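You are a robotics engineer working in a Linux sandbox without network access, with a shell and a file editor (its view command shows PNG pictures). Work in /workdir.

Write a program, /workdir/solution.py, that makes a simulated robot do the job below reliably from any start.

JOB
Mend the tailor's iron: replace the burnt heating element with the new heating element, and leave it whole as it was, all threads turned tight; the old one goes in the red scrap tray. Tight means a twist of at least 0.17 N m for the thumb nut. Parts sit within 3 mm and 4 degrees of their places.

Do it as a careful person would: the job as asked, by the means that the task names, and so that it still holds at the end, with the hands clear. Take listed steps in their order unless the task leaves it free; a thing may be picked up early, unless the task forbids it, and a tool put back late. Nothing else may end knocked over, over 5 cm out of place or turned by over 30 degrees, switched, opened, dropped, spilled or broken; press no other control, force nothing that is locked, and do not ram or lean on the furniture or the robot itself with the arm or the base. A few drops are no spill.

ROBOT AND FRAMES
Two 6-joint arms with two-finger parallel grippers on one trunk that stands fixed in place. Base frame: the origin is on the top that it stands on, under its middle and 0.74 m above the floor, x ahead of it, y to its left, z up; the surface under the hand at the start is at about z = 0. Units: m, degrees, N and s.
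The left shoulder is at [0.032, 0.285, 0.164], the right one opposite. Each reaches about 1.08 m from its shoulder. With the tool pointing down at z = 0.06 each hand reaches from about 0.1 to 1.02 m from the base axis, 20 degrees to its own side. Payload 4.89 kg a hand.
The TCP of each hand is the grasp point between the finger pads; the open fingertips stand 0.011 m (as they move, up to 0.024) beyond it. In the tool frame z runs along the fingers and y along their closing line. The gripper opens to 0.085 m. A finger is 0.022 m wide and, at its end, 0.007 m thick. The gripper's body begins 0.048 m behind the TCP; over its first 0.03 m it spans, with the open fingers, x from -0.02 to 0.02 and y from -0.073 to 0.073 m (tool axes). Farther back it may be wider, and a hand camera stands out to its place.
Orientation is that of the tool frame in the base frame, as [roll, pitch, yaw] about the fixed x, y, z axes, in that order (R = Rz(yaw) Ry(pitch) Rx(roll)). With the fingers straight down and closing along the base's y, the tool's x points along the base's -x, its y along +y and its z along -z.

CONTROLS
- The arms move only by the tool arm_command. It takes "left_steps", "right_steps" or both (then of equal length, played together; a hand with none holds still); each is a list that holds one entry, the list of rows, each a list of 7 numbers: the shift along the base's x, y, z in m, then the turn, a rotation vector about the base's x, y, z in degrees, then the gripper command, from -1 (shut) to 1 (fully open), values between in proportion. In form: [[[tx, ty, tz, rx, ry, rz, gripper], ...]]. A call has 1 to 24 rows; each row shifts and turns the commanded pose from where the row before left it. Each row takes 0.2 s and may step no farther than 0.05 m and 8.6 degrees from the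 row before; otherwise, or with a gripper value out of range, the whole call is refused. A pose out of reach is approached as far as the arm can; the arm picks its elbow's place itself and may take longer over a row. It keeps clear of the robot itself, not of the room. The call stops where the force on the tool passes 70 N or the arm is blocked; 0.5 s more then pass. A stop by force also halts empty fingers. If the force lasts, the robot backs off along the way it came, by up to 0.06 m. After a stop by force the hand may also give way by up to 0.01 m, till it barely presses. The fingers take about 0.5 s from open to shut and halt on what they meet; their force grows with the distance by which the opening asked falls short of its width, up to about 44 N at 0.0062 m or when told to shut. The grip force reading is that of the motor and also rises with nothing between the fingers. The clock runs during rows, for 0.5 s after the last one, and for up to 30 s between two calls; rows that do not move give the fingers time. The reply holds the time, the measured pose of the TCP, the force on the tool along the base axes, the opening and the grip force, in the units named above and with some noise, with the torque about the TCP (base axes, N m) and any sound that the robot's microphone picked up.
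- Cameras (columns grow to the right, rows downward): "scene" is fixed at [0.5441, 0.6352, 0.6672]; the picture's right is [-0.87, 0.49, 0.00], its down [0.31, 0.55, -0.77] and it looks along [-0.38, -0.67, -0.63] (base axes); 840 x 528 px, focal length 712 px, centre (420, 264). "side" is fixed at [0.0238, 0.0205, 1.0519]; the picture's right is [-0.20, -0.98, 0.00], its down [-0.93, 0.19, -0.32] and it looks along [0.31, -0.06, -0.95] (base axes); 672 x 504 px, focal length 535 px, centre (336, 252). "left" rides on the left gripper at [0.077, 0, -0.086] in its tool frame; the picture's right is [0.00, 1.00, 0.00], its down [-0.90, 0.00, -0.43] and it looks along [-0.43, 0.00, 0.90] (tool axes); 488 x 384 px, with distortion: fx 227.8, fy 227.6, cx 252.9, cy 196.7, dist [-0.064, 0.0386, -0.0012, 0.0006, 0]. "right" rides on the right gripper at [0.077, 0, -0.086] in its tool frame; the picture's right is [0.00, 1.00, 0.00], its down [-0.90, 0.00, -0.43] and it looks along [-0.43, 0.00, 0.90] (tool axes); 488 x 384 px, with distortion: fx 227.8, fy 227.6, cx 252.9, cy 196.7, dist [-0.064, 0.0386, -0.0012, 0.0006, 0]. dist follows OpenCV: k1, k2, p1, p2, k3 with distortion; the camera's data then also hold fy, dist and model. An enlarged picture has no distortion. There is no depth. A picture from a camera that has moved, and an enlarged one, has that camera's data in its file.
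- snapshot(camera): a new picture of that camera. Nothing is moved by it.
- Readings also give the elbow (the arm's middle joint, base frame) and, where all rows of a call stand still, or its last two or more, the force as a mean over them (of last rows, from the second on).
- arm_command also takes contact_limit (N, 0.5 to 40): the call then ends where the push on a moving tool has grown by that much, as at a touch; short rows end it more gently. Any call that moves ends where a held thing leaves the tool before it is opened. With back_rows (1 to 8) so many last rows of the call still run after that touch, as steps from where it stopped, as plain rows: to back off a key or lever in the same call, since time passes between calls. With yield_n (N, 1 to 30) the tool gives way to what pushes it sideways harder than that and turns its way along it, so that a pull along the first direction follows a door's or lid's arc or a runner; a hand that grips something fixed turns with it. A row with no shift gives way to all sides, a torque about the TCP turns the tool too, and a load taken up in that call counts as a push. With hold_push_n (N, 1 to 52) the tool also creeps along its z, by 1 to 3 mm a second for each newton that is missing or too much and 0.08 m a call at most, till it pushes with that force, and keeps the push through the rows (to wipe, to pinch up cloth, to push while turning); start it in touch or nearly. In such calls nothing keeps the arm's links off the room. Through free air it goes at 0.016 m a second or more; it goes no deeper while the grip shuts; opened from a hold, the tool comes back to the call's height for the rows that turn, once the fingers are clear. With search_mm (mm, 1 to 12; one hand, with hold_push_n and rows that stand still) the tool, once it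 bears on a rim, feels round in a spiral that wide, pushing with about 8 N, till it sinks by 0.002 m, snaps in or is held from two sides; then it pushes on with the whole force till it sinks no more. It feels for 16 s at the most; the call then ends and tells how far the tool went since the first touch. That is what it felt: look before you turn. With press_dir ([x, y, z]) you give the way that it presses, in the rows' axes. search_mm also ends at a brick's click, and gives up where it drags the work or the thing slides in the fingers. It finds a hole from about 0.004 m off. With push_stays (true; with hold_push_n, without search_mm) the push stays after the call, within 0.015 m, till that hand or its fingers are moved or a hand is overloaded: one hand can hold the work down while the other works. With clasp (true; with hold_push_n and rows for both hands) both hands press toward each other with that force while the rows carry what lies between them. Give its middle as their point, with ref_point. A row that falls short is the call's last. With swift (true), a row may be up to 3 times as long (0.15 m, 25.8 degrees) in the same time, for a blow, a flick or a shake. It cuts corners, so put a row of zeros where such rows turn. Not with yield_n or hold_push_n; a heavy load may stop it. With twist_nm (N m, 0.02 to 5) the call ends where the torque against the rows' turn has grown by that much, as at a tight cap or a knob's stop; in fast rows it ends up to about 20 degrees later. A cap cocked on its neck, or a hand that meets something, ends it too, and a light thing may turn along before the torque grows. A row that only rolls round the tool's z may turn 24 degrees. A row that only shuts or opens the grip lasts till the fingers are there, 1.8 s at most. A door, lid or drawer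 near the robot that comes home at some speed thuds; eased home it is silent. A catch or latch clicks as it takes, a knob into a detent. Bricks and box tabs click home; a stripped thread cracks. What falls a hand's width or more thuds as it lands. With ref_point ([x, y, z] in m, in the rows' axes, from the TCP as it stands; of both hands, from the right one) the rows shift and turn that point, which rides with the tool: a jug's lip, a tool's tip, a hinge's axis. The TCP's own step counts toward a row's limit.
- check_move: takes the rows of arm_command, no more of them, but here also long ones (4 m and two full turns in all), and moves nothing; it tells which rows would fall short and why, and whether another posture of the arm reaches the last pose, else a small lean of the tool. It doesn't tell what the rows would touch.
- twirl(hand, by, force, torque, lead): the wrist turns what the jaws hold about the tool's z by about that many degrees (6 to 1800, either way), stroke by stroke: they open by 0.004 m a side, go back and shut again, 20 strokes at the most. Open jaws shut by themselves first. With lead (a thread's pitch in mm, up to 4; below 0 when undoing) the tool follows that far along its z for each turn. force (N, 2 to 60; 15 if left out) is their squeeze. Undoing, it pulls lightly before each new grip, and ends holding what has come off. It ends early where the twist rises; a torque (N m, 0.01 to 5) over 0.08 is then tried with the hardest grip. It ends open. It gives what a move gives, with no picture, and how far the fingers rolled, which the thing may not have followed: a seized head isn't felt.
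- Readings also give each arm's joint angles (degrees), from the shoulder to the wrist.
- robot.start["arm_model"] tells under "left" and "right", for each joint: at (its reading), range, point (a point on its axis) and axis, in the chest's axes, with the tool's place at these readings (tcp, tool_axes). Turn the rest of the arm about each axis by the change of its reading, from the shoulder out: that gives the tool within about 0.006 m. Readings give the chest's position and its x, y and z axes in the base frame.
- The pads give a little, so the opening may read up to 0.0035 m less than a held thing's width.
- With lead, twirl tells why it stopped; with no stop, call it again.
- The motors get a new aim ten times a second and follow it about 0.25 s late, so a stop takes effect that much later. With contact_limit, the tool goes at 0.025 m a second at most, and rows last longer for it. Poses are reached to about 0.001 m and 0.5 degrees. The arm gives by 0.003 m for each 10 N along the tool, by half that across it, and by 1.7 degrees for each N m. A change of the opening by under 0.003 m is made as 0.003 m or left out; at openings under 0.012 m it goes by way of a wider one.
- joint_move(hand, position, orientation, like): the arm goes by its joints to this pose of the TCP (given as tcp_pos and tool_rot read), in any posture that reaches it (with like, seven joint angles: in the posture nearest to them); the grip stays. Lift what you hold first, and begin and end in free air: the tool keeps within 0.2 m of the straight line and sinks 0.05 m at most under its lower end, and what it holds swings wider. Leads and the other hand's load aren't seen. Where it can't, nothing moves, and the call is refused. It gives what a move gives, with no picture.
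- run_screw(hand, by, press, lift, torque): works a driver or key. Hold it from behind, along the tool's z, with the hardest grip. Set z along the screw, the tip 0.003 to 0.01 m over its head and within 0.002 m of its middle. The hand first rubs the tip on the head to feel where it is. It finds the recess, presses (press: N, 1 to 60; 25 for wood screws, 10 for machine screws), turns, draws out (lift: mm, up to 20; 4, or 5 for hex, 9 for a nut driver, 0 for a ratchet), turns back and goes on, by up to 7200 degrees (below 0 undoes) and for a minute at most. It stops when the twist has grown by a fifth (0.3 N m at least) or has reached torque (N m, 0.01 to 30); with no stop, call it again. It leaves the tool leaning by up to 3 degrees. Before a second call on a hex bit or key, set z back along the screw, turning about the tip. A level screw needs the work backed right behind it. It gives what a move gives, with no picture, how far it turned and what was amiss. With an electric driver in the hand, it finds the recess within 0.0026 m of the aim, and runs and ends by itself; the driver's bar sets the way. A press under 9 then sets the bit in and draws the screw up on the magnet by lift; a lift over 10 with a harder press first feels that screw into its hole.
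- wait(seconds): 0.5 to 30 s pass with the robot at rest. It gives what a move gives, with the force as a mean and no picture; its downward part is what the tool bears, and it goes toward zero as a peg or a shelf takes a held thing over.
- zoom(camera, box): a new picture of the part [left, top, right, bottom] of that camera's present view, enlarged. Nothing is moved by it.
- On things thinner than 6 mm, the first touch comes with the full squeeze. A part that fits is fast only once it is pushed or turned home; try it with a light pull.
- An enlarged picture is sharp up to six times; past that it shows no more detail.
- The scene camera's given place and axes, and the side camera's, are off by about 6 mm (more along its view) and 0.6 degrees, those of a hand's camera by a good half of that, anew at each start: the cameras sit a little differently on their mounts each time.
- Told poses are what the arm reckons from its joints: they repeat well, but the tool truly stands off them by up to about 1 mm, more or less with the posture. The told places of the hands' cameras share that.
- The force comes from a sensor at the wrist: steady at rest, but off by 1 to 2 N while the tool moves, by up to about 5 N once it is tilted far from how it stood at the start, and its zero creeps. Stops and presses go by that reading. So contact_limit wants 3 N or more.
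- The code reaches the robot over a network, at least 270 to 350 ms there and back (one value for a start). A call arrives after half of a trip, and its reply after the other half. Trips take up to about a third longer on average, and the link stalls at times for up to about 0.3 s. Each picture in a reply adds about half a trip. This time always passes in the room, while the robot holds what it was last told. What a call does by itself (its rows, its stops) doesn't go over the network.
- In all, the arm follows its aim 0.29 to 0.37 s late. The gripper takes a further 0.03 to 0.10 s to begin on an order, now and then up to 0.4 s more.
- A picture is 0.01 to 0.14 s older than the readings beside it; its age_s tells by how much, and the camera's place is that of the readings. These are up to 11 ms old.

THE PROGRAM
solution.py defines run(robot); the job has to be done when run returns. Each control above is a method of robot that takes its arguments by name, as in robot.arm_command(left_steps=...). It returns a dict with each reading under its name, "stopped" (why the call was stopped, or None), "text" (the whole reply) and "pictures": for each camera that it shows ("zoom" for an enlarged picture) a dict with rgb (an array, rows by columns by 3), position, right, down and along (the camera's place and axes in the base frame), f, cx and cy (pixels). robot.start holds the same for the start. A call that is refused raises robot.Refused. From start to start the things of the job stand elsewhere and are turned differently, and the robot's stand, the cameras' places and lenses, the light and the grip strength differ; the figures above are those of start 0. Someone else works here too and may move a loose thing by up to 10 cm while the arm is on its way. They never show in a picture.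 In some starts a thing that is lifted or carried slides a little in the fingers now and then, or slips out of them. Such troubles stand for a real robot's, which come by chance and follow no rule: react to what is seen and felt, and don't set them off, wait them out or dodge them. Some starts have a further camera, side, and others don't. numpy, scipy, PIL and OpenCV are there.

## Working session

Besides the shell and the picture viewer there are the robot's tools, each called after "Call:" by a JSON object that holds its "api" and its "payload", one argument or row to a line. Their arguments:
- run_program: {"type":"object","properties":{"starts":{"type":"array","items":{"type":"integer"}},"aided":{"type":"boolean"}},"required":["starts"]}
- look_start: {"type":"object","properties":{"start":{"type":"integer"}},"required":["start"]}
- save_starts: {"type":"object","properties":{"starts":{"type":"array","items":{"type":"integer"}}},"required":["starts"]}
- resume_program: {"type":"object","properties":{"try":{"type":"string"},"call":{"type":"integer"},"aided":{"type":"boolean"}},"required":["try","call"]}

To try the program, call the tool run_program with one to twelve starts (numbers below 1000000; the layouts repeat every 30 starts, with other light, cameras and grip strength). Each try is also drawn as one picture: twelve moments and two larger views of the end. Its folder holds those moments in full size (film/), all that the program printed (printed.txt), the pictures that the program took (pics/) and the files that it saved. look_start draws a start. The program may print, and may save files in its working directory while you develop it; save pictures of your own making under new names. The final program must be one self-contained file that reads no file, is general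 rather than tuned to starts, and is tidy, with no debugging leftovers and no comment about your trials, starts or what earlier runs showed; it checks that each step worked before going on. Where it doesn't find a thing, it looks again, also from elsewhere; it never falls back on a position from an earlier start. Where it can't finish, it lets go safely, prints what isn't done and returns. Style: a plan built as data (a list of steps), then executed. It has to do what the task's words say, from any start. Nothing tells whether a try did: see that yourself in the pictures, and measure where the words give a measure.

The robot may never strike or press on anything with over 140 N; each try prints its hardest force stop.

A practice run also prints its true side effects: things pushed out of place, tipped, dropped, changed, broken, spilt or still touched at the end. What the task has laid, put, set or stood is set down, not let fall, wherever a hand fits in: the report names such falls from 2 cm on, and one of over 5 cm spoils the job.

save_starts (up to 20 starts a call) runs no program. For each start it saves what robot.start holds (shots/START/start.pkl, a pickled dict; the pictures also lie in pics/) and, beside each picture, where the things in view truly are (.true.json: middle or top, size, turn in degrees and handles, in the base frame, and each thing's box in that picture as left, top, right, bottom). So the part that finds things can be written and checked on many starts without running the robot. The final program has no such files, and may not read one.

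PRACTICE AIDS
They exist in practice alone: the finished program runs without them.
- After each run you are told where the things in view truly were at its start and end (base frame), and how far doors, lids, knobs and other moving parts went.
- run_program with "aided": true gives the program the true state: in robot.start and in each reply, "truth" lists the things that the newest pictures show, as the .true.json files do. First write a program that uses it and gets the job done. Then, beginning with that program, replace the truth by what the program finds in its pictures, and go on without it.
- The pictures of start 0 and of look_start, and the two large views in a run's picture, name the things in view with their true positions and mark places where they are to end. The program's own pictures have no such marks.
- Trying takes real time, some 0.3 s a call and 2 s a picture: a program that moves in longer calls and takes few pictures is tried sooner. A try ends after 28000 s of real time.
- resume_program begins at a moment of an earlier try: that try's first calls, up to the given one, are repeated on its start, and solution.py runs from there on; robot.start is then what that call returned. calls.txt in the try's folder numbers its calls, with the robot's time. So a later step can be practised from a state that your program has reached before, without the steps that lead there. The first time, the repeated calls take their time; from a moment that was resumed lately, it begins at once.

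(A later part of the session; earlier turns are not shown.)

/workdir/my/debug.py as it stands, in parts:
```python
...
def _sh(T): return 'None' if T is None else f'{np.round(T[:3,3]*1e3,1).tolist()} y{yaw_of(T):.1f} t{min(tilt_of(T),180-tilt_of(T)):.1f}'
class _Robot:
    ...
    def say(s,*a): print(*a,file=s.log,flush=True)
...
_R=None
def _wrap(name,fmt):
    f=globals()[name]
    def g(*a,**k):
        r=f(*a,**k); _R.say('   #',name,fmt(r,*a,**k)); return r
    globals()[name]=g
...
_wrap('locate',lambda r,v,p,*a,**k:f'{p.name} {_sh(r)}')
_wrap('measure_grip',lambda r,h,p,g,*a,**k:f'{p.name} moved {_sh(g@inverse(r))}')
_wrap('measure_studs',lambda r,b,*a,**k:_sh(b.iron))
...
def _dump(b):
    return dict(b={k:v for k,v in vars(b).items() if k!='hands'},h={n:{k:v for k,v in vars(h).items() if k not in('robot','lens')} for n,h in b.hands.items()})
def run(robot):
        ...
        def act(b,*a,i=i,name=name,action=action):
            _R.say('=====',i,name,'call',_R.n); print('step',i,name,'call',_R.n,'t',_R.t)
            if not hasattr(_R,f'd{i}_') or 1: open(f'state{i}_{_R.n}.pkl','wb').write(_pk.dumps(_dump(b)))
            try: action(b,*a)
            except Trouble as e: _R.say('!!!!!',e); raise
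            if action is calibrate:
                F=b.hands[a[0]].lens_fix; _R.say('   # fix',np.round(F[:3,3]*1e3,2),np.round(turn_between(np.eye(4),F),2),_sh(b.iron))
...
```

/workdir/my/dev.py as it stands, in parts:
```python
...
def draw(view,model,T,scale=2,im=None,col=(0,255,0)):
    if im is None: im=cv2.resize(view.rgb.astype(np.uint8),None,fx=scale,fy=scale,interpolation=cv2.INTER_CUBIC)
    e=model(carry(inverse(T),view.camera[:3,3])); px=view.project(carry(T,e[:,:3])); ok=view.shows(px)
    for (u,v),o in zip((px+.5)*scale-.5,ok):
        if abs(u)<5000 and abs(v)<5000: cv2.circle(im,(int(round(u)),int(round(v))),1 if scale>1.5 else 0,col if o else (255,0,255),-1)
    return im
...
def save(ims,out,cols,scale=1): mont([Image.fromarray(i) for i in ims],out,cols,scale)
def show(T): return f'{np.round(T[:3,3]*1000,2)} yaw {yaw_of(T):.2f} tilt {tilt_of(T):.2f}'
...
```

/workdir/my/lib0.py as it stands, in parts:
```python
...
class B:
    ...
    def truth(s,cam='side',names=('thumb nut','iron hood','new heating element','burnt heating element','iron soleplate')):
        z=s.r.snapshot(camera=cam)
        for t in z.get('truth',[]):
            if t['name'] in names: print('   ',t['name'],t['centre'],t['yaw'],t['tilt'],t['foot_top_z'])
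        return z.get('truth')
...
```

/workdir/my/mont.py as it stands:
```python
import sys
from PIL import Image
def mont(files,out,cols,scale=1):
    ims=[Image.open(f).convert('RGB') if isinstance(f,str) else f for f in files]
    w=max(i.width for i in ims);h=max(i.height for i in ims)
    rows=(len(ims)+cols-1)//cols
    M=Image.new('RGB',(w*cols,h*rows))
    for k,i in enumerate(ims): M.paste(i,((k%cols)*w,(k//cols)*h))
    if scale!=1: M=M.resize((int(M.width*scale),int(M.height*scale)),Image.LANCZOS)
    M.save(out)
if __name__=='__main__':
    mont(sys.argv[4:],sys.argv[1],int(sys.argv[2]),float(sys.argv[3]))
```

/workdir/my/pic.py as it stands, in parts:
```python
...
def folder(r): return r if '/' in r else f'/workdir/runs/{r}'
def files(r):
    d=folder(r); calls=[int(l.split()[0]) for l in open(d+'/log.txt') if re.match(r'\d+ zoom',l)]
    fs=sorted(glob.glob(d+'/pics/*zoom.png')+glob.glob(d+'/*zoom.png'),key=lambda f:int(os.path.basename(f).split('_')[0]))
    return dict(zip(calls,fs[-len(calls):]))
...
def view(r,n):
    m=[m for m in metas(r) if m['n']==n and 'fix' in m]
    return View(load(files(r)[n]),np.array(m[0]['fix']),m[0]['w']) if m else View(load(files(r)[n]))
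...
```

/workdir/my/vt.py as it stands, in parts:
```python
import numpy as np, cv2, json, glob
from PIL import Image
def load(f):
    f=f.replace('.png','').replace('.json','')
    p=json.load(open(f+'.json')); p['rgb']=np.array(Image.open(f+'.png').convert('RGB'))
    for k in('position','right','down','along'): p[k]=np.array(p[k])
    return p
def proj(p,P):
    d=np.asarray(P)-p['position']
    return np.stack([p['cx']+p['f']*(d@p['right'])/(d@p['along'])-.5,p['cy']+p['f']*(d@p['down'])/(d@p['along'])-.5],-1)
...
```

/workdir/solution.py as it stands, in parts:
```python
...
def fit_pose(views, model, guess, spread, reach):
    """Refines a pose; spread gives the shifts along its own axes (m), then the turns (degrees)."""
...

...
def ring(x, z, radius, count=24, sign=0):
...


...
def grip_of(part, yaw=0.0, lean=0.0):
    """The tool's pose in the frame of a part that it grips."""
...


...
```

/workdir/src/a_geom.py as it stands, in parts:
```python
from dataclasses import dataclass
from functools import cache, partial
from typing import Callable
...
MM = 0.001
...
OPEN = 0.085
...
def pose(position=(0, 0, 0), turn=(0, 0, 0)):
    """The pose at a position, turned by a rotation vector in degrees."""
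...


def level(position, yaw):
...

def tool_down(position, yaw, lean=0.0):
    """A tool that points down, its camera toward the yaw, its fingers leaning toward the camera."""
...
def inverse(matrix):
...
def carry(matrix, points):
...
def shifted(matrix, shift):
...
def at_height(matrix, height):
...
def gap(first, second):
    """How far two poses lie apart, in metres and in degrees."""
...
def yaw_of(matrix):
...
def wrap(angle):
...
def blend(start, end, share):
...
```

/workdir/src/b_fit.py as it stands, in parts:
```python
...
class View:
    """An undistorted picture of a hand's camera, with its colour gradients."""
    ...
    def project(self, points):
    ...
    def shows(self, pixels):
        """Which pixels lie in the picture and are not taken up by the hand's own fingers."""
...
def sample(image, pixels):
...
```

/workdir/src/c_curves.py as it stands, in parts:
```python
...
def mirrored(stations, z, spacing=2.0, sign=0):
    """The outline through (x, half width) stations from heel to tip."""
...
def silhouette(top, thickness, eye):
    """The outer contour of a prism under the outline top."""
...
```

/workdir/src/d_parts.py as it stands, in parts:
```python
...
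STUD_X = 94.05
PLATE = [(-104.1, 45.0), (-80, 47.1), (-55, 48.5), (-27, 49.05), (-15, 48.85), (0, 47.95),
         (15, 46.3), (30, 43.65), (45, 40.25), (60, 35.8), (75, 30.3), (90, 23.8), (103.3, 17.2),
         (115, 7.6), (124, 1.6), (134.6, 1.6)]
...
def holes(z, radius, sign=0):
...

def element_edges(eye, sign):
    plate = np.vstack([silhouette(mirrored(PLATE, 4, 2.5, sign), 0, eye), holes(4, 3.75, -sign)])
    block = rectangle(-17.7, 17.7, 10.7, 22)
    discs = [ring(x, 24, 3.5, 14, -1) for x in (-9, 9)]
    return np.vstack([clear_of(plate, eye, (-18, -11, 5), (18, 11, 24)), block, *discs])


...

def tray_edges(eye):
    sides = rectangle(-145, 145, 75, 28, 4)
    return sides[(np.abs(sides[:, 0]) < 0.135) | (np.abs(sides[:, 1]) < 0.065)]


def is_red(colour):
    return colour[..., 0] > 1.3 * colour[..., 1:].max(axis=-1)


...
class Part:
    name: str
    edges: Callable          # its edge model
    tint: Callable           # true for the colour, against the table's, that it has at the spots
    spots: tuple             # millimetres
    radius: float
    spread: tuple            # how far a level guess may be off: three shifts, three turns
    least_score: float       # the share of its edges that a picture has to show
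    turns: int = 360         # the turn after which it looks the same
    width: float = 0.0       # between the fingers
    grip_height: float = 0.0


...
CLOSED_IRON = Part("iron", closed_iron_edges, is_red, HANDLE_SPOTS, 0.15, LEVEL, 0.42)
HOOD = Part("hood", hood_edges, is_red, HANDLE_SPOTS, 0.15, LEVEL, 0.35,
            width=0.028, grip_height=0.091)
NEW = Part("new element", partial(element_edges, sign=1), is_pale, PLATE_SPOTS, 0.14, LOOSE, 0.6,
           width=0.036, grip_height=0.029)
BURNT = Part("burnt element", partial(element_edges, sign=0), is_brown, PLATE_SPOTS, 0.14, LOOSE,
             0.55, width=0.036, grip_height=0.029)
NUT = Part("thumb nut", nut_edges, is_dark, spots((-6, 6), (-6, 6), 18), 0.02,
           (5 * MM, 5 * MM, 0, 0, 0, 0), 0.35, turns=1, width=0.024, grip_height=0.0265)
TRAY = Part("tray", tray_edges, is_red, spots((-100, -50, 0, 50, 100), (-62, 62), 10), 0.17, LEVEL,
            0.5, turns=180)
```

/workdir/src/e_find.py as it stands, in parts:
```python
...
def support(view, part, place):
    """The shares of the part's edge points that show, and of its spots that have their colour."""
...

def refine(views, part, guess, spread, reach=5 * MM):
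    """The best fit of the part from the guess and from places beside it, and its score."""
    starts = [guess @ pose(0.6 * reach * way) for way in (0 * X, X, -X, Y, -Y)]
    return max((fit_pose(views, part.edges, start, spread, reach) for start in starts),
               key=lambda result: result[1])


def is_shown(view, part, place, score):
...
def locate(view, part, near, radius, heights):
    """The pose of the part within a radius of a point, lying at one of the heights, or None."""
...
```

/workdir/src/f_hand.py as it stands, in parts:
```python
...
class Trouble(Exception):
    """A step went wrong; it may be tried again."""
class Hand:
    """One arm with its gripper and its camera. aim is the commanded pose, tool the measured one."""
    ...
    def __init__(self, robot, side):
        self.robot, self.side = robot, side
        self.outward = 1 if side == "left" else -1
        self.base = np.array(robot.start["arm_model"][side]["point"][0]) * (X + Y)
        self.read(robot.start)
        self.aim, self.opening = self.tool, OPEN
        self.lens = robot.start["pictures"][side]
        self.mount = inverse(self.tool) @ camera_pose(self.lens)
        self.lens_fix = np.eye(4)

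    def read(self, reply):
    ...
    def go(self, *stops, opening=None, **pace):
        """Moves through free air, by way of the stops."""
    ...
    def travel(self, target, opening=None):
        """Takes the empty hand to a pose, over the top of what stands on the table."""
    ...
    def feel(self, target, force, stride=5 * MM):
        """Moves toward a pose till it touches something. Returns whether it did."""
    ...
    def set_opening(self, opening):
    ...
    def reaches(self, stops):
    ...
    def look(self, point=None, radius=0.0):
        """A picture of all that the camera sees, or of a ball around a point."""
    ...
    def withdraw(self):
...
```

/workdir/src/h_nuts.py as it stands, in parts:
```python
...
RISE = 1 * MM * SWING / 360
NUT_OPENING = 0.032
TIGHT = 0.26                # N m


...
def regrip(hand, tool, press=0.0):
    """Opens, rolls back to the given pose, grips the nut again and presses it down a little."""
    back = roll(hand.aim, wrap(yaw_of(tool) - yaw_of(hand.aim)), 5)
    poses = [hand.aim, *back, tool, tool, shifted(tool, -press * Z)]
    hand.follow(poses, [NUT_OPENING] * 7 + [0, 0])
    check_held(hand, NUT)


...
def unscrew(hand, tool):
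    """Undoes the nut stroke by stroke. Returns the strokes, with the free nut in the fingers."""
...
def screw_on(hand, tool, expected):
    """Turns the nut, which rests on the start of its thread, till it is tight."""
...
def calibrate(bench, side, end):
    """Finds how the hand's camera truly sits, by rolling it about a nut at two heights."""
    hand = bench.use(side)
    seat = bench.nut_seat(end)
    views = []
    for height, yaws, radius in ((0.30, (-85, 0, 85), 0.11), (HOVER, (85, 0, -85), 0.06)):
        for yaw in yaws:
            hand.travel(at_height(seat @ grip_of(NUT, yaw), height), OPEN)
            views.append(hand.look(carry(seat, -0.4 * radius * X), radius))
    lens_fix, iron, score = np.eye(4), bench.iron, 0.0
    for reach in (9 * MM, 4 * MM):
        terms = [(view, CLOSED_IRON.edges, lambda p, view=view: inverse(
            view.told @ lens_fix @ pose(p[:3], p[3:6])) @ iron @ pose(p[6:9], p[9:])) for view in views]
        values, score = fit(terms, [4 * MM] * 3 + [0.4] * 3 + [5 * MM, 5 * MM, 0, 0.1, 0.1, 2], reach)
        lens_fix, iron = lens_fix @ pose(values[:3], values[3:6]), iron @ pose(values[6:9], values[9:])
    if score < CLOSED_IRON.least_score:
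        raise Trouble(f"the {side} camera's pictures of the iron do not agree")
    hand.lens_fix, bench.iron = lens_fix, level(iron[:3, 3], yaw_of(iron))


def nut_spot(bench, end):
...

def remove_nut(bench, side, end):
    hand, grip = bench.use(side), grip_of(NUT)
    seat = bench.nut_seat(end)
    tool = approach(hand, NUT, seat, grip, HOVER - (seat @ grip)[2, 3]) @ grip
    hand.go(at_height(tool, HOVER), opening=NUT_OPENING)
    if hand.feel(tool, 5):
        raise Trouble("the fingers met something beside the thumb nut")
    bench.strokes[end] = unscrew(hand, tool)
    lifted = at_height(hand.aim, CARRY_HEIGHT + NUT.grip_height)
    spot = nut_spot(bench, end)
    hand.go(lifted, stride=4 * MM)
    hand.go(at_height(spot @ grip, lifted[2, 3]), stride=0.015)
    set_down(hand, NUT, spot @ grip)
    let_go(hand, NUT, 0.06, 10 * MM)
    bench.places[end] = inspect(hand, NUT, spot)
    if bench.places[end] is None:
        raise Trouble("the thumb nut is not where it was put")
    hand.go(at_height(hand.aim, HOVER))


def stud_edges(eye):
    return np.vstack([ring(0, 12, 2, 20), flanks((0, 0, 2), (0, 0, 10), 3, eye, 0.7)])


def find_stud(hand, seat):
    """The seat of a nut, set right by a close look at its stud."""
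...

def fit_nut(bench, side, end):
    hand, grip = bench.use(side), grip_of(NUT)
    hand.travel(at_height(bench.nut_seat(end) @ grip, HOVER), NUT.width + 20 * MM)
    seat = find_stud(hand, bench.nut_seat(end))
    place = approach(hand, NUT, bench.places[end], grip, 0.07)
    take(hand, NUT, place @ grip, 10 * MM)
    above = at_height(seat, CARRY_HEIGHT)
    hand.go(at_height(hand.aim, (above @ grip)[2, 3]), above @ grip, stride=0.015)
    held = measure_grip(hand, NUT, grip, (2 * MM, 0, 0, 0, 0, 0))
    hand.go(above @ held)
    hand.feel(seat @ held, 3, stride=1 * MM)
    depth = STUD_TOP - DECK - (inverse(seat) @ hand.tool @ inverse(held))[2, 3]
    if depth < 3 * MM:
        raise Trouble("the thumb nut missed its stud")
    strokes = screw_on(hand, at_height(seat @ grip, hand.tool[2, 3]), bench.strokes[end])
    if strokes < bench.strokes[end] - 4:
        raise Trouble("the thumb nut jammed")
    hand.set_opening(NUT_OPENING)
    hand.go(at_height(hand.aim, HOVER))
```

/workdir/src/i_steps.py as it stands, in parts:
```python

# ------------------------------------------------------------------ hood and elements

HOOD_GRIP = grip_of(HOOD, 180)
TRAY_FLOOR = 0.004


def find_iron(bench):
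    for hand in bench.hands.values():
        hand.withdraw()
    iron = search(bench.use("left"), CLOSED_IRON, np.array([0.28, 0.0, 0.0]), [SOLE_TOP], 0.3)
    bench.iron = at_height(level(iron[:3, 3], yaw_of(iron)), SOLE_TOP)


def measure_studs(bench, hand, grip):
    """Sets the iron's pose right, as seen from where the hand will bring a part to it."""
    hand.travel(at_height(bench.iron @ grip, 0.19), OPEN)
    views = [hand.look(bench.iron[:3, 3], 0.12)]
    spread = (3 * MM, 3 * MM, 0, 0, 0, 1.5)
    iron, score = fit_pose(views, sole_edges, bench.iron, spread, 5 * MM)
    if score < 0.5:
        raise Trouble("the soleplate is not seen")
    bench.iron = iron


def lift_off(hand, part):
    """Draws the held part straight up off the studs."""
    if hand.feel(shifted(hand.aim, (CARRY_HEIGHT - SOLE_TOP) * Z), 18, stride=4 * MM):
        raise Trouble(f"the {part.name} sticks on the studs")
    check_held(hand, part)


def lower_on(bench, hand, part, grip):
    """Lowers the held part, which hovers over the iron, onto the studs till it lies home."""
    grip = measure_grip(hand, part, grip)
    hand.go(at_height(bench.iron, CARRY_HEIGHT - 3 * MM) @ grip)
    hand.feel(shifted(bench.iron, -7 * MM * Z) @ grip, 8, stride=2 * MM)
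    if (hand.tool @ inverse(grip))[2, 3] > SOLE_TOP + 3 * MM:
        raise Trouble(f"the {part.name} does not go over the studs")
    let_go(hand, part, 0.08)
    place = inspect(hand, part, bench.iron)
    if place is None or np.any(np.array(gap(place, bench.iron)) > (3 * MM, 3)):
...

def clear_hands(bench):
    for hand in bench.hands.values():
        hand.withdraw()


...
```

```bash
cd /workdir
python3 - <<'E'
import re
def sub(f,a,b,c=1):
    s=open(f).read(); assert a in s,(f,a); open(f,'w').write(s.replace(a,b))
f='src/d_parts.py'
s=open(f).read()
a=s.index("def tray_edges"); b=s.index("def is_red")
s=s[:a]+s[b:]
s=s[:s.index("TRAY = Part")]
s=s.replace("""    return colour[..., 0] > 1.3 * colour[..., 1:].max(axis=-1)""","""    red, green, blue = np.moveaxis(colour, -1, 0)
    return (red > 1.3 * green) & (red - green > 2.5 * (green - blue))""")
s=s.replace("""    width: float = 0.0       # between the fingers
    grip_height: float = 0.0
""","")
s=s.replace("""LEVEL, 0.35,
            width=0.028, grip_height=0.091)""","LEVEL, 0.35)")
s=s.replace("""LOOSE, 0.6,
           width=0.036, grip_height=0.029)""","LOOSE, 0.6)")
s=s.replace("""LOOSE,
             0.55, width=0.036, grip_height=0.029)""","LOOSE, 0.55)")
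s=s.replace(", turns=1, width=0.024, grip_height=0.0265)",", turns=1)")
s=s.replace("def element_edges(eye, sign):\n    plate = np.vstack([silhouette(mirrored(PLATE, 4, 2.5, sign), 0, eye), holes(4, 3.75, -sign)])","def element_edges(eye):\n    plate = np.vstack([mirrored(PLATE, 4, 2.5), holes(4, 3.75)])")
s=s.replace("partial(element_edges, sign=1)","element_edges").replace("partial(element_edges, sign=0)","element_edges")
open(f,'w').write(s)
E
cat >> src/e_find.py <<'E'


def locate_tray(view, near):
    """The pose of the red tray, its x along its length, or None."""
    cell, steps = 1.5 * MM, np.arange(-260, 261)
    grid = np.stack([*np.meshgrid(steps * cell, steps * cell), np.zeros((len(steps),) * 2)], axis=-1)
    pixels = view.project(grid + (*near[:2], 0.027))
    red = is_red(sample(view.rgb, pixels) / view.table_colour) & view.shows(pixels)
    red = cv2.morphologyEx(red.astype(np.uint8), cv2.MORPH_OPEN, np.ones((3, 3)))
    for contour in cv2.findContours(red, cv2.RETR_EXTERNAL, cv2.CHAIN_APPROX_SIMPLE)[0]:
        centre, sides, angle = cv2.minAreaRect(contour)
        if np.allclose(np.sort(sides) * cell, (0.15, 0.29), atol=0.018):
            middle = near[:2] + (np.array(centre) + steps[0]) * cell
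            return level((*middle, 0), angle + 90 * (sides[1] > sides[0]))
    return None
E
cd my; cat > det2.py <<'E'
from dev import *
for st in (0,2,6,7,16,21,23,28):
    fs=sorted(glob.glob(f'../data/v{st}/*_zoom.png')); tr={t['name']:t for t in json.load(open(f'../data/v{st}/truth.json'))}
    v=View(load(fs[1])); T=locate_tray(v,np.array([.3,.2,0])); print(st,show(T) if T is not None else None,tr['scrap tray']['centre'],end=' ')
    for i,part,z,nm in((0,NEW,.008,'new heating element'),(1,CLOSED_IRON,.026,'iron hood')):
        v=View(load(fs[i])); T=locate(v,part,v.camera[:3,3],.3,[z]); tt=tr[nm]
        print(f'{np.linalg.norm(T[:2,3]-tt["centre"][:2])*1e3:.0f} {wrap(yaw_of(T)-tt["yaw"]):.0f}',np.round(support(v,part,T),2),end=' ')
    print()
E
python3 det2.py; cat > det3.py <<'E'
from pic import *
import pickle
ims=[]
for st,n in((0,201),(7,204)):
    r=f'012_start{st}'; S=pickle.load(open(glob.glob(folder(r)+'/state7*')[0],'rb'))
    v=View(load(files(r)[n]),S['h']['right']['lens_fix'],.036)
    G=at_height(S['b']['iron'],.083)
    for dz in(0,-.006,-.012):
        T,s=refine([v],NEW,shifted(G,dz*Z),(3*MM,3*MM,4*MM,3,3,3)); print(st,dz,show(T),round(s,2))
        if dz==-.006: ims.append(draw(v,NEW.edges,T,1.6))
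save(ims,'/tmp/m.png',2)
E
python3 det3.py
```

```text
0 [306.  243.5   0. ] yaw 180.00 tilt 0.00 [0.305, 0.245, 0.014] 16 -0 [1. 1.] 7 0 [1.  0.6] 
2 [357.75 191.     0.  ] yaw 180.00 tilt 0.00 [0.355, 0.195, 0.014] 20 0 [0.9 1. ] 4 -0 [1. 1.] 
6 [353.25 194.     0.  ] yaw 180.00 tilt 0.00 [0.355, 0.195, 0.014] 19 -0 [1. 1.] 8 -0 [1. 1.] 
7 [360.75 291.5    0.  ] yaw 180.00 tilt 0.00 [0.355, 0.295, 0.014] 15 0 [1. 1.] 7 -0 [1.  0.8] 
16 [353.25 293.75   0.  ] yaw 0.00 tilt 0.00 [0.355, 0.295, 0.014] 17 0 [1. 1.] 10 0 [1.  0.8] 
21 [302.25 290.     0.  ] yaw 180.00 tilt 0.00 [0.305, 0.295, 0.014] 14 -0 [0.75 1.  ] 6 1 [1.  0.7] 
23 [304.5 290.    0. ] yaw 180.00 tilt 0.00 [0.305, 0.295, 0.014] 16 -0 [0.82 1.  ] 4 0 [1.  0.7] 
28 [356.04 147.73   0.  ] yaw 0.66 tilt 0.00 [0.355, 0.145, 0.014] 18 0 [1. 1.] 13 1 [1.  0.9] 
0 0 [238.67 -13.76  78.84] yaw -91.40 tilt 1.63 0.59
0 -0.006 [239.55 -16.12  74.09] yaw -91.27 tilt 0.31 0.81
0 -0.012 [239.55 -16.12  74.09] yaw -91.27 tilt 0.30 0.82
7 0 [289.4   31.87  82.5 ] yaw -91.03 tilt 0.43 0.61
7 -0.006 [289.39  31.91  82.47] yaw -91.02 tilt 0.41 0.61
7 -0.012 [287.67  29.22  72.84] yaw -90.81 tilt 1.75 0.29
```

View /tmp/m.png

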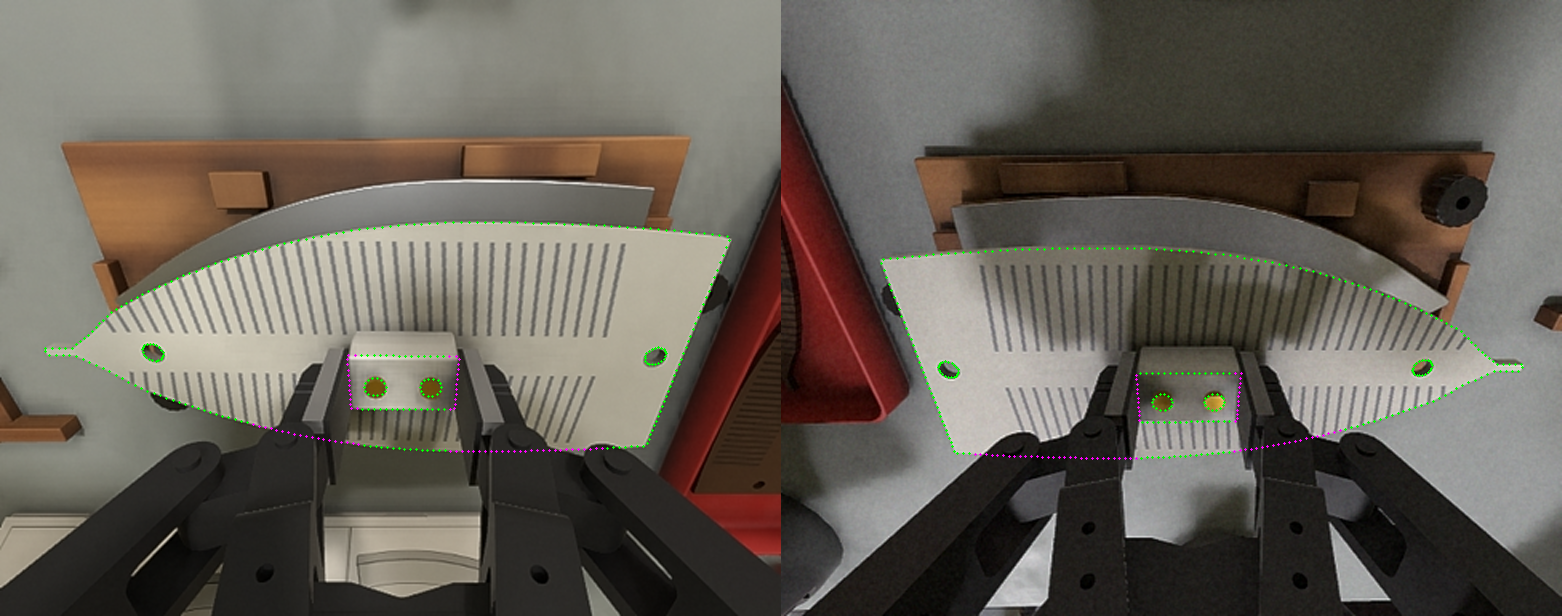

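```bash
cd /workdir; python3 - <<'E'
def sub(f,a,b):
    s=open(f).read(); assert a in s,(f,a); open(f,'w').write(s.replace(a,b))
sub('src/d_parts.py',"ring(x, 24, 3.5, 14, -1)","ring(x, 24, 3.5, 14)")
sub('src/d_parts.py',"LOOSE, 0.6)","LOOSE, 0.5)")
sub('src/d_parts.py',"LOOSE, 0.55)","LOOSE, 0.5)")
sub('src/f_hand.py',"        self.aim, self.opening = self.tool, OPEN\n","        self.aim, self.opening, self.grip = self.tool, OPEN, None\n")
sub('src/e_find.py','''def refine(views, part, guess, spread, reach=5 * MM):
    """The best fit of the part from the guess and from places beside it, and its score."""
    starts = [guess @ pose(0.6 * reach * way) for way in (0 * X, X, -X, Y, -Y)]
    return max((fit_pose(views, part.edges, start, spread, reach) for start in starts),
               key=lambda result: result[1])
''','''def refine(views, part, guess, spread, drops=(0,)):
    """The best fit of the part from the guess and from places beside and below it, with its score."""
    starts = [shifted(guess, -drop * Z) @ pose(3 * MM * way)
              for drop in drops for way in (0 * X, X, -X, Y, -Y)]
    return max((fit_pose(views, part.edges, start, spread, 5 * MM) for start in starts),
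               key=lambda result: result[1])
''')
E
cat > src/g_bench.py <<'E'


# ------------------------------------------------------------------ the bench and basic skills

SOLE_TOP, BOARD_TOP, TRAY_FLOOR = 0.026, 0.012, 0.004
DECK, STUD_TOP = 0.036, 0.048                  # above the soleplate's top
CARRY_HEIGHT = SOLE_TOP + STUD_TOP + 15 * MM   # of a carried part's underside
HOVER = 0.152                                  # a TCP height that clears the handle
HEEL, TIP = -1, 1


class Bench:
    """The two hands and what is known of where things are."""

    def __init__(self, robot):
        self.hands = {side: Hand(robot, side) for side in ("left", "right")}
        self.working = None
        self.iron = None
        self.places = {}
        self.strokes = {}

    def use(self, side):
        """The hand of that side, with the other one out of its way."""
        if self.working != side:
            self.hands["left" if side == "right" else "right"].withdraw()
            self.working = side
        return self.hands[side]

    def spot(self, along, across, height):
        """A level pose at a place given in the iron's frame, at a height over the table."""
        return at_height(self.iron @ pose((along, across, 0)), height)

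    def nut_seat(self, end):
        """The pose of a tight nut, its x pointing away from the handle."""
        return self.iron @ level((end * STUD_X * MM, 0, DECK), 90 - 90 * end)


@dataclass(frozen=True)
class Grip:
    part: Part
    tool: np.ndarray         # the tool's pose in the part's frame
    width: float
    clearance: float         # how much wider the fingers open to come and go


def grip_on(part, tip_height, width, clearance, yaw=0.0, lean=0.0):
    """A grip with the fingertips at a height over the part's underside."""
    tips = tip_height + 11 * MM * np.sin(np.radians(abs(lean)))
    return Grip(part, backed(tool_down(tips * Z, yaw, lean), 23 * MM), width, clearance)


def backed(tool, distance):
    return tool @ pose(-distance * Z)


def overlook(hand, point):
    """Takes a wide picture of the table around a point."""
    closeness = np.clip((0.45 - np.linalg.norm((point - hand.base)[:2])) / 0.2, 0, 1)
    hand.travel(tool_down((point[0] + 0.12 * closeness, point[1], 0.37), 180, 15 * closeness), OPEN)
    return hand.look()


def search(hand, name, near, finder):
    """Looks for a thing from above a point, and from around it if need be."""
    for offset in ((0, 0), (0, 0.15), (0, -0.15), (0.1, 0), (-0.08, 0)):
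        point = near + np.array([*offset, 0])
        place = finder(overlook(hand, point), point)
        if place is not None:
            return place
    raise Trouble(f"the {name} is nowhere to be seen")


def search_part(hand, part, near, heights, radius=0.25):
    return search(hand, part.name, near, lambda view, point: locate(view, part, point, radius, heights))


def inspect(hand, part, guess, spread=None, drops=(0,)):
    """The exact pose of a part from where the hand is, or None if it is not near the guess."""
    view = hand.look(carry(guess, 0.012 * Z), part.radius * 0.8 + 8 * MM)
    place, score = refine([view], part, guess, spread or part.spread, drops)
    return place if is_shown(view, part, place, score) else None


def approach(hand, grip, guess, distance):
    """Hovers over a part with the fingers ready, and returns where the part is seen from there."""
    for _ in range(3):
        hand.travel(backed(guess @ grip.tool, distance), grip.width + 20 * MM)
        place = inspect(hand, grip.part, guess)
        if place is None:
            raise Trouble(f"the {grip.part.name} is not where it was")
        if gap(place, guess)[0] < 6 * MM:
            return place
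        guess = place
    raise Trouble(f"the {grip.part.name} does not lie still")


def reach_down(hand, grip, place):
    """Comes down along the tool's axis till the open fingers are on both sides of the part."""
    tool = place @ grip.tool
    hover = backed(tool, gap(hand.aim, tool)[0])
    hand.go(hover, opening=grip.width + grip.clearance)
    if hand.feel(tool, 5):
        hand.go(hover)
        raise Trouble(f"the fingers met something beside the {grip.part.name}")


def take(hand, grip, place):
    reach_down(hand, grip, place)
    hand.set_opening(0)
    hand.grip = grip
    check_held(hand)


def check_held(hand):
    if abs(hand.width - hand.grip.width) > 4 * MM:
        raise Trouble(f"the {hand.grip.part.name} is not between the fingers")


def held_place(hand):
    return hand.tool @ inverse(hand.grip.tool)


def bring(hand, *places, stride=0.018):
    """Carries the held part by way of the given poses."""
    hand.go(*(place @ hand.grip.tool for place in places), stride=stride)
    check_held(hand)


def measure_grip(hand, spread=(3 * MM, 3 * MM, 4 * MM, 3, 3, 3)):
    """Sets the grip right by where the camera sees the held part, which may have slid down."""
    place = inspect(hand, hand.grip.part, held_place(hand), spread, (0, 6 * MM, 12 * MM))
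    if place is None:
        raise Trouble(f"the {hand.grip.part.name} is not seen in the hand")
    hand.grip = replace(hand.grip, tool=inverse(place) @ hand.tool)


def let_go(hand, rise):
    hand.set_opening(hand.grip.width + hand.grip.clearance)
    hand.grip = None
    hand.go(backed(hand.aim, rise))


def set_down(hand, place, rise):
    """Lowers the held part till it stands at the place, lets go, and returns where it is seen."""
    part = hand.grip.part
    bring(hand, shifted(place, 18 * MM * Z))
    if not hand.feel(shifted(place, -8 * MM * Z) @ hand.grip.tool, 3, stride=1.5 * MM):
        raise Trouble(f"nothing is felt under the {part.name}")
    let_go(hand, rise)
    place = inspect(hand, part, place)
    if place is None:
        raise Trouble(f"the {part.name} is not where it was put")
    return place
E
python3 - <<'E'
def sub(f,a,b):
    s=open(f).read(); assert a in s,(f,a); open(f,'w').write(s.replace(a,b))
sub('/workdir/src/a_geom.py',"import dataclass\nfrom functools import cache, partial","import dataclass, replace\nfrom functools import cache")
f='/workdir/src/h_nuts.py'
sub(f,"NUT_OPENING = 0.032\n","NUT_OPENING = 0.032\nNUT_GRIP = grip_on(NUT, 3.5 * MM, 0.024, 8 * MM)\n")
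sub(f,"    check_held(hand, NUT)\n","    hand.grip = NUT_GRIP\n    check_held(hand)\n")
sub(f,"at_height(seat @ grip_of(NUT, yaw), height)","tool_down((*seat[:2, 3], height), yaw_of(seat) + yaw)")
s=open(f).read()
a=s.index("def remove_nut"); b=s.index("def stud_edges"); c=s.index("def fit_nut")
s=s[:a]+'''def remove_nut(bench, side, end):
    hand, seat = bench.use(side), bench.nut_seat(end)
    place = approach(hand, NUT_GRIP, seat, HOVER - (seat @ NUT_GRIP.tool)[2, 3])
    reach_down(hand, NUT_GRIP, place)
    bench.strokes[end] = unscrew(hand, place @ NUT_GRIP.tool)
    spot = nut_spot(bench, end)
    bring(hand, at_height(held_place(hand), CARRY_HEIGHT - 6 * MM), stride=4 * MM)
    bring(hand, at_height(spot, CARRY_HEIGHT - 6 * MM))
    bench.places[end] = set_down(hand, spot, 0.06)
    hand.go(at_height(hand.aim, HOVER))


'''+s[b:c]+'''def fit_nut(bench, side, end):
    hand = bench.use(side)
    hand.travel(at_height(bench.nut_seat(end) @ NUT_GRIP.tool, HOVER), NUT_GRIP.width + 20 * MM)
    seat = find_stud(hand, bench.nut_seat(end))
    place = approach(hand, NUT_GRIP, bench.places[end], 0.07)
    take(hand, NUT_GRIP, place)
    bring(hand, at_height(place, CARRY_HEIGHT), at_height(seat, CARRY_HEIGHT))
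    measure_grip(hand, (2 * MM, 0, 2 * MM, 0, 0, 0))
    bring(hand, at_height(seat, CARRY_HEIGHT - 10 * MM))
    hand.feel(seat @ hand.grip.tool, 3, stride=1 * MM)
    if held_place(hand)[2, 3] > SOLE_TOP + STUD_TOP - 3 * MM:
        raise Trouble("the thumb nut missed its stud")
    tool = at_height(seat, held_place(hand)[2, 3]) @ NUT_GRIP.tool
    if screw_on(hand, tool, bench.strokes[end]) < bench.strokes[end] - 4:
        raise Trouble("the thumb nut jammed")
    let_go(hand, HOVER - hand.aim[2, 3])
'''
open(f,'w').write(s)
f='/workdir/src/i_steps.py'
s=open(f).read()
s='''

# ------------------------------------------------------------------ hood and elements

HOOD_GRIP = grip_on(HOOD, 0.060, 0.028, 24 * MM, yaw=180)


def element_grip(part, yaw, lean=0.0):
    """A grip on the terminal block, by its ends (yaw 90 or -90) or by its sides (0 or 180)."""
    return grip_on(part, 6 * MM, 0.036 if yaw % 180 else 0.022, 18 * MM, yaw, lean)


def find_iron(bench):
    for hand in bench.hands.values():
        hand.withdraw()
    iron = search_part(bench.use("left"), CLOSED_IRON, np.array([0.28, 0, 0]), [SOLE_TOP], 0.3)
    bench.iron = level((*iron[:2, 3], SOLE_TOP), yaw_of(iron))


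def measure_studs(bench, hand, grip):
    """Sets the iron's pose right, as seen from where the hand will bring a part to it."""
    hand.travel(at_height(bench.iron @ grip.tool, 0.19), OPEN)
    views = [hand.look(bench.iron[:3, 3], 0.12)]
    iron, score = fit_pose(views, sole_edges, bench.iron, (3 * MM, 3 * MM, 0, 0, 0, 1.5), 5 * MM)
    if score < 0.5:
        raise Trouble("the soleplate is not seen")
    bench.iron = iron


def lift_off(hand):
    """Draws the held part straight up off the studs."""
    if hand.feel(shifted(hand.aim, (CARRY_HEIGHT - SOLE_TOP) * Z), 18, stride=4 * MM):
        raise Trouble(f"the {hand.grip.part.name} sticks on the studs")
    check_held(hand)


def lower_on(bench, hand):
    """Lowers the held part, which hovers over the iron, onto the studs till it lies home."""
    part = hand.grip.part
    measure_grip(hand)
    bring(hand, at_height(bench.iron, CARRY_HEIGHT - 8 * MM))
    hand.feel(shifted(bench.iron, -7 * MM * Z) @ hand.grip.tool, 8, stride=2 * MM)
    measure_grip(hand)
    if held_place(hand)[2, 3] > SOLE_TOP + 3 * MM:
        raise Trouble(f"the {part.name} does not go over the studs")
    let_go(hand, 0.09)
    place = inspect(hand, part, bench.iron)
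    if place is None or np.any(np.array(gap(place, bench.iron)) > (3 * MM, 3)):
        raise Trouble(f"the {part.name} does not lie on its seat")


def hood_way(bench):
    """The places by which the hood goes from the iron to where it is parked."""
    return [bench.spot(-0.35, 0.04, CARRY_HEIGHT), bench.spot(-0.38, 0.30, CARRY_HEIGHT)]


def remove_hood(bench):
    hand = bench.use("left")
    take(hand, HOOD_GRIP, approach(hand, HOOD_GRIP, bench.iron, 0.09))
    lift_off(hand)
    way = hood_way(bench)
    bring(hand, *way)
    measure_grip(hand)
    bench.places[HOOD.name] = set_down(hand, at_height(way[-1], 0), 0.09)


def scrap_element(bench):
    hand, grip = bench.use("left"), element_grip(BURNT, -90)
    tray = search(hand, "tray", bench.spot(-0.26, 0.05, 0)[:3, 3], locate_tray)
    take(hand, grip, approach(hand, grip, bench.iron, 0.1))
    lift_off(hand)
    spot = level((*tray[:2, 3], TRAY_FLOOR), 180 + wrap(2 * yaw_of(tray)) / 2) @ pose(-15 * MM * X)
    above = at_height(spot, CARRY_HEIGHT)
    bring(hand, blend(at_height(bench.iron, CARRY_HEIGHT), above, 0.6), above)
    measure_grip(hand)
    set_down(hand, spot, 0.1)


def element_way(bench, place):
    """The poses by which the new element goes from where it lies to above the studs."""
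    lifted = level((*place[:2, 3], CARRY_HEIGHT), yaw_of(place))
    before = bench.spot(0.1, 0.0, CARRY_HEIGHT)
    return [lifted, level(before[:3, 3], yaw_of(place)), before, at_height(bench.iron, CARRY_HEIGHT)]


def choose_grip(bench, hand, place):
    """A grip by which the new element can be both picked up and put in."""
    for lean in (0, 15, 30):
        for yaw in (90, -90, 0, 180):
            grip = element_grip(NEW, yaw, lean)
            tool = place @ grip.tool
            way = [at_height(tool, hand.aim[2, 3]), backed(tool, 0.1), tool,
                   *(stop @ grip.tool for stop in [*element_way(bench, place), bench.iron])]
            if tool[0, 0] < 0.3 and hand.reaches(way):
                return grip
    raise Trouble("the new element is out of reach")


def fit_element(bench):
    hand = bench.use("right")
    place = search_part(hand, NEW, bench.spot(0.3, 0.02, 0)[:3, 3], [8 * MM])
    grip = choose_grip(bench, hand, place)
    measure_studs(bench, hand, grip)
    place = approach(hand, grip, place, 0.1)
    take(hand, grip, place)
    bring(hand, *element_way(bench, place))
    lower_on(bench, hand)


def fit_hood(bench):
    hand = bench.use("left")
    measure_studs(bench, hand, HOOD_GRIP)
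    place = approach(hand, HOOD_GRIP, bench.places[HOOD.name], 0.09)
    take(hand, HOOD_GRIP, place)
    bring(hand, at_height(place, CARRY_HEIGHT), hood_way(bench)[0], at_height(bench.iron, CARRY_HEIGHT))
    lower_on(bench, hand)


'''+s[s.index("def clear_hands"):]
open(f,'w').write(s)
f='/workdir/my/debug.py'
sub(f,"""_wrap('measure_grip',lambda r,h,p,g,*a,**k:f'{p.name} moved {_sh(g@inverse(r))}')""","""_mg0=measure_grip
def measure_grip(h,*a,**k):
    g=h.grip; _mg0(h,*a,**k); _R.say('   # measure_grip',g.part.name,'moved',_sh(g.tool@inverse(h.grip.tool)))""")
sub(f,"except Trouble as e: _R.say('!!!!!',e); raise","except Trouble as e: _R.say('!!!!!',e); _R.snapshot(camera='scene'); raise")
sub(f,"{k:v for k,v in vars(h).items() if k not in('robot','lens')}","{k:(None if k=='grip' else v) for k,v in vars(h).items() if k not in('robot','lens')}")
sub(f,"print('step',i,name,'call',_R.n,'t',_R.t)","None")
E
my/build.sh dev; python3 -c "exec(open('solution.py').read())"; python3 -m pyflakes solution.py 2>&1 | head
```

```text
1122 solution.py
python3.13: No module named pyflakes
```

Call:
{"api": "run_program", "payload": {
  "starts": [0,2,7,16,21,23],
  "aided": true
}}

```text
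start 0: the program ran to its end; ended at 561 s after 202 calls; force stops 0; side effects: none; picture: runs/014_start0/film.png
truly, at the start (base frame, m): new heating element middle [0.265, -0.315, 0.024], turned -99.0 degrees; iron hood middle [0.24, -0.026, 0.076], turned -90.0 degrees; thumb nut middle [0.24, 0.076, 0.071], turned -90.0 degrees; thumb nut middle [0.24, -0.112, 0.071], turned -90.0 degrees; red scrap tray inside top [0.305, 0.245, 0.004], turned -90.0 degrees; leaflet middle [0.531, -0.128, 0.133], turned -90.0 degrees; scrap tray middle [0.305, 0.245, 0.014], turned -90.0 degrees
truly, at the end (base frame, m): new heating element middle [0.262, -0.315, 0.024], turned -98.0 degrees; iron hood middle [0.542, 0.353, 0.05], turned -90.0 degrees; thumb nut middle [0.24, 0.142, 0.009], turned -128.0 degrees; thumb nut middle [0.295, -0.151, 0.021], turned -112.0 degrees; burnt heating element middle [0.306, 0.245, 0.016], turned -180.0 degrees; red scrap tray inside top [0.305, 0.245, 0.004], turned -90.0 degrees; element rest middle [0.28, -0.29, 0.007], turned -90.0 degrees; iron soleplate middle [0.24, -0.035, 0.043], turned -90.0 degrees; leaflet middle [0.531, -0.128, 0.133], turned -90.0 degrees; valve weight middle [0.295, 0.57, 0.027], turned -90.0 degrees
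put in the new element: the part slipped out of the fingers
Not done: put in the new element; put on the hood; screw on the heel nut; screw on the tip nut; take the hands clear

start 2: the program ran to its end; ended at 664 s after 255 calls; force stops 0; side effects: tailor nut0 is still touched; picture: runs/014_start2/film.png
truly, at the start (base frame, m): new heating element middle [0.204, -0.3, 0.022], turned -178.0 degrees; iron hood middle [0.29, -0.076, 0.076], turned -90.0 degrees; thumb nut middle [0.29, 0.026, 0.071], turned -90.0 degrees; thumb nut middle [0.29, -0.162, 0.071], turned -90.0 degrees; red scrap tray inside top [0.355, 0.195, 0.004], turned -90.0 degrees; leaflet middle [0.589, -0.227, 0.133], turned -89.0 degrees; scrap tray middle [0.355, 0.195, 0.014], turned -90.0 degrees; element rest middle [0.33, -0.34, 0.007], turned -90.0 degrees
truly, at the end (base frame, m): iron hood middle [0.29, -0.078, 0.076], turned -90.0 degrees; thumb nut middle [0.291, 0.024, 0.099], turned -128.0 degrees; thumb nut middle [0.346, -0.201, 0.021], turned -48.0 degrees; burnt heating element middle [0.357, 0.195, 0.016], turned -180.0 degrees; red scrap tray inside top [0.355, 0.195, 0.004], turned -90.0 degrees; iron soleplate middle [0.29, -0.086, 0.043], turned -90.0 degrees; scrap tray middle [0.355, 0.195, 0.014], turned -90.0 degrees; element rest middle [0.33, -0.34, 0.007], turned -90.0 degrees; leaflet middle [0.589, -0.227, 0.133], turned -89.0 degrees
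screw on the heel nut: the thumb nut is not seen in the hand
Not done: screw on the heel nut; screw on the tip nut; take the hands clear

start 7: the program ran to its end; ended at 263 s after 98 calls; force stops 0; side effects: none; picture: runs/014_start7/film.png
truly, at the start (base frame, m): new heating element middle [0.276, -0.298, 0.025], turned 144.0 degrees; iron hood middle [0.29, 0.024, 0.076], turned -90.0 degrees; thumb nut middle [0.29, 0.126, 0.071], turned -90.0 degrees; thumb nut middle [0.29, -0.062, 0.071], turned -90.0 degrees; red scrap tray inside top [0.355, 0.295, 0.004], turned -90.0 degrees; scrap tray middle [0.355, 0.295, 0.014], turned -90.0 degrees; leaflet middle [0.605, -0.015, 0.133], turned -92.0 degrees; element rest middle [0.33, -0.24, 0.007], turned -90.0 degrees; iron soleplate middle [0.29, 0.015, 0.043], turned -90.0 degrees
truly, at the end (base frame, m): new heating element middle [0.276, -0.298, 0.025], turned 144.0 degrees; iron hood middle [0.29, 0.024, 0.076], turned -90.0 degrees; thumb nut middle [0.29, 0.192, 0.009], turned -131.0 degrees; thumb nut middle [0.29, -0.062, 0.071], turned -90.0 degrees; red scrap tray inside top [0.355, 0.295, 0.004], turned -90.0 degrees; scrap tray middle [0.355, 0.295, 0.014], turned -90.0 degrees; iron soleplate middle [0.29, 0.015, 0.043], turned -90.0 degrees; leaflet middle [0.605, -0.015, 0.133], turned -92.0 degrees; handwheel middle [0.265, 0.62, 0.022], turned -90.0 degrees; valve weight middle [0.345, 0.62, 0.027], turned -90.0 degrees; element rest middle [0.33, -0.24, 0.007], turned -90.0 degrees
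take off the heel nut: the thumb nut is not where it was put
Not done: take off the heel nut; take off the tip nut; take off the hood; put the burnt element in the tray; put in the new element; put on the hood; screw on the heel nut; screw on the tip nut; take the hands clear

start 16: the program ran to its end; ended at 688 s after 243 calls; force stops 0; side effects: tailor sole is still touched; picture: runs/014_start16/film.png
truly, at the start (base frame, m): new heating element middle [0.373, -0.307, 0.022], turned -175.0 degrees; iron hood middle [0.29, 0.024, 0.076], turned -90.0 degrees; thumb nut middle [0.29, 0.126, 0.071], turned -90.0 degrees; thumb nut middle [0.29, -0.062, 0.071], turned -90.0 degrees; red scrap tray inside top [0.355, 0.295, 0.004], turned -90.0 degrees; leaflet middle [0.614, -0.01, 0.133], turned -90.0 degrees; scrap tray middle [0.355, 0.295, 0.014], turned -90.0 degrees; element rest middle [0.33, -0.239, 0.007], turned -90.0 degrees
truly, at the end (base frame, m): new heating element middle [0.291, 0.017, 0.038], turned -90.0 degrees; iron hood middle [0.29, 0.024, 0.078], turned -90.0 degrees; thumb nut middle [0.381, 0.19, 0.009], turned 118.0 degrees; thumb nut middle [0.344, -0.1, 0.021], turned -126.0 degrees; burnt heating element middle [0.354, 0.296, 0.016], turned -180.0 degrees; red scrap tray inside top [0.355, 0.295, 0.004], turned -90.0 degrees; iron soleplate middle [0.29, 0.015, 0.043], turned -90.0 degrees; scrap tray middle [0.355, 0.295, 0.014], turned -90.0 degrees; leaflet middle [0.614, -0.01, 0.133], turned -90.0 degrees; element rest middle [0.33, -0.239, 0.007], turned -89.0 degrees
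screw on the heel nut: the thumb nut is not between the fingers
Not done: screw on the heel nut; screw on the tip nut; take the hands clear

start 21: the program ran to its end; ended at 708 s after 253 calls; force stops 0; side effects: tailor sole is still touched; picture: runs/014_start21/film.png
truly, at the start (base frame, m): new heating element middle [0.174, -0.266, 0.023], turned 174.0 degrees; iron hood middle [0.24, 0.024, 0.076], turned -90.0 degrees; thumb nut middle [0.24, 0.126, 0.071], turned -90.0 degrees; thumb nut middle [0.24, -0.062, 0.071], turned -90.0 degrees; red scrap tray inside top [0.305, 0.295, 0.004], turned -90.0 degrees; leaflet middle [0.521, -0.029, 0.133], turned -100.0 degrees; scrap tray middle [0.305, 0.295, 0.014], turned -90.0 degrees; element rest middle [0.28, -0.24, 0.007], turned -90.0 degrees
truly, at the end (base frame, m): new heating element middle [0.241, 0.018, 0.038], turned -90.0 degrees; iron hood middle [0.24, 0.025, 0.076], turned -90.0 degrees; thumb nut middle [0.285, 0.179, 0.011], turned 65.0 degrees; thumb nut middle [0.296, -0.1, 0.021], turned 158.0 degrees; burnt heating element middle [0.306, 0.295, 0.016], turned 179.0 degrees; red scrap tray inside top [0.305, 0.295, 0.004], turned -90.0 degrees; iron soleplate middle [0.24, 0.015, 0.043], turned -90.0 degrees; scrap tray middle [0.305, 0.295, 0.014], turned -90.0 degrees; leaflet middle [0.521, -0.029, 0.133], turned -100.0 degrees; element rest middle [0.281, -0.24, 0.007], turned -90.0 degrees
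screw on the heel nut: the thumb nut is not between the fingers
Not done: screw on the heel nut; screw on the tip nut; take the hands clear

start 23: the program ran to its end; ended at 255 s after 93 calls; force stops 0; side effects: none; picture: runs/014_start23/film.png
truly, at the start (base frame, m): new heating element middle [0.237, -0.212, 0.026], turned -5.0 degrees; iron hood middle [0.24, 0.024, 0.076], turned -90.0 degrees; thumb nut middle [0.24, 0.126, 0.071], turned -90.0 degrees; thumb nut middle [0.24, -0.062, 0.071], turned -90.0 degrees; red scrap tray inside top [0.305, 0.295, 0.004], turned -90.0 degrees; leaflet middle [0.515, -0.107, 0.133], turned -89.0 degrees; scrap tray middle [0.305, 0.295, 0.014], turned -90.0 degrees; element rest middle [0.28, -0.24, 0.007], turned -90.0 degrees
truly, at the end (base frame, m): new heating element middle [0.237, -0.212, 0.026], turned -5.0 degrees; iron hood middle [0.24, 0.024, 0.076], turned -90.0 degrees; thumb nut middle [0.24, 0.193, 0.009], turned -111.0 degrees; thumb nut middle [0.24, -0.062, 0.071], turned -90.0 degrees; red scrap tray inside top [0.305, 0.295, 0.004], turned -90.0 degrees; scrap tray middle [0.305, 0.295, 0.014], turned -90.0 degrees; iron soleplate middle [0.24, 0.015, 0.043], turned -90.0 degrees; leaflet middle [0.515, -0.107, 0.133], turned -89.0 degrees; handwheel middle [0.215, 0.62, 0.022], turned -90.0 degrees; valve weight middle [0.295, 0.62, 0.027], turned -90.0 degrees; element rest middle [0.28, -0.24, 0.007], turned -90.0 degrees
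take off the heel nut: the part slipped out of the fingers
Not done: take off the heel nut; take off the tip nut; take off the hood; put the burnt element in the tray; put in the new element; put on the hood; screw on the heel nut; screw on the tip nut; take the hands clear
```

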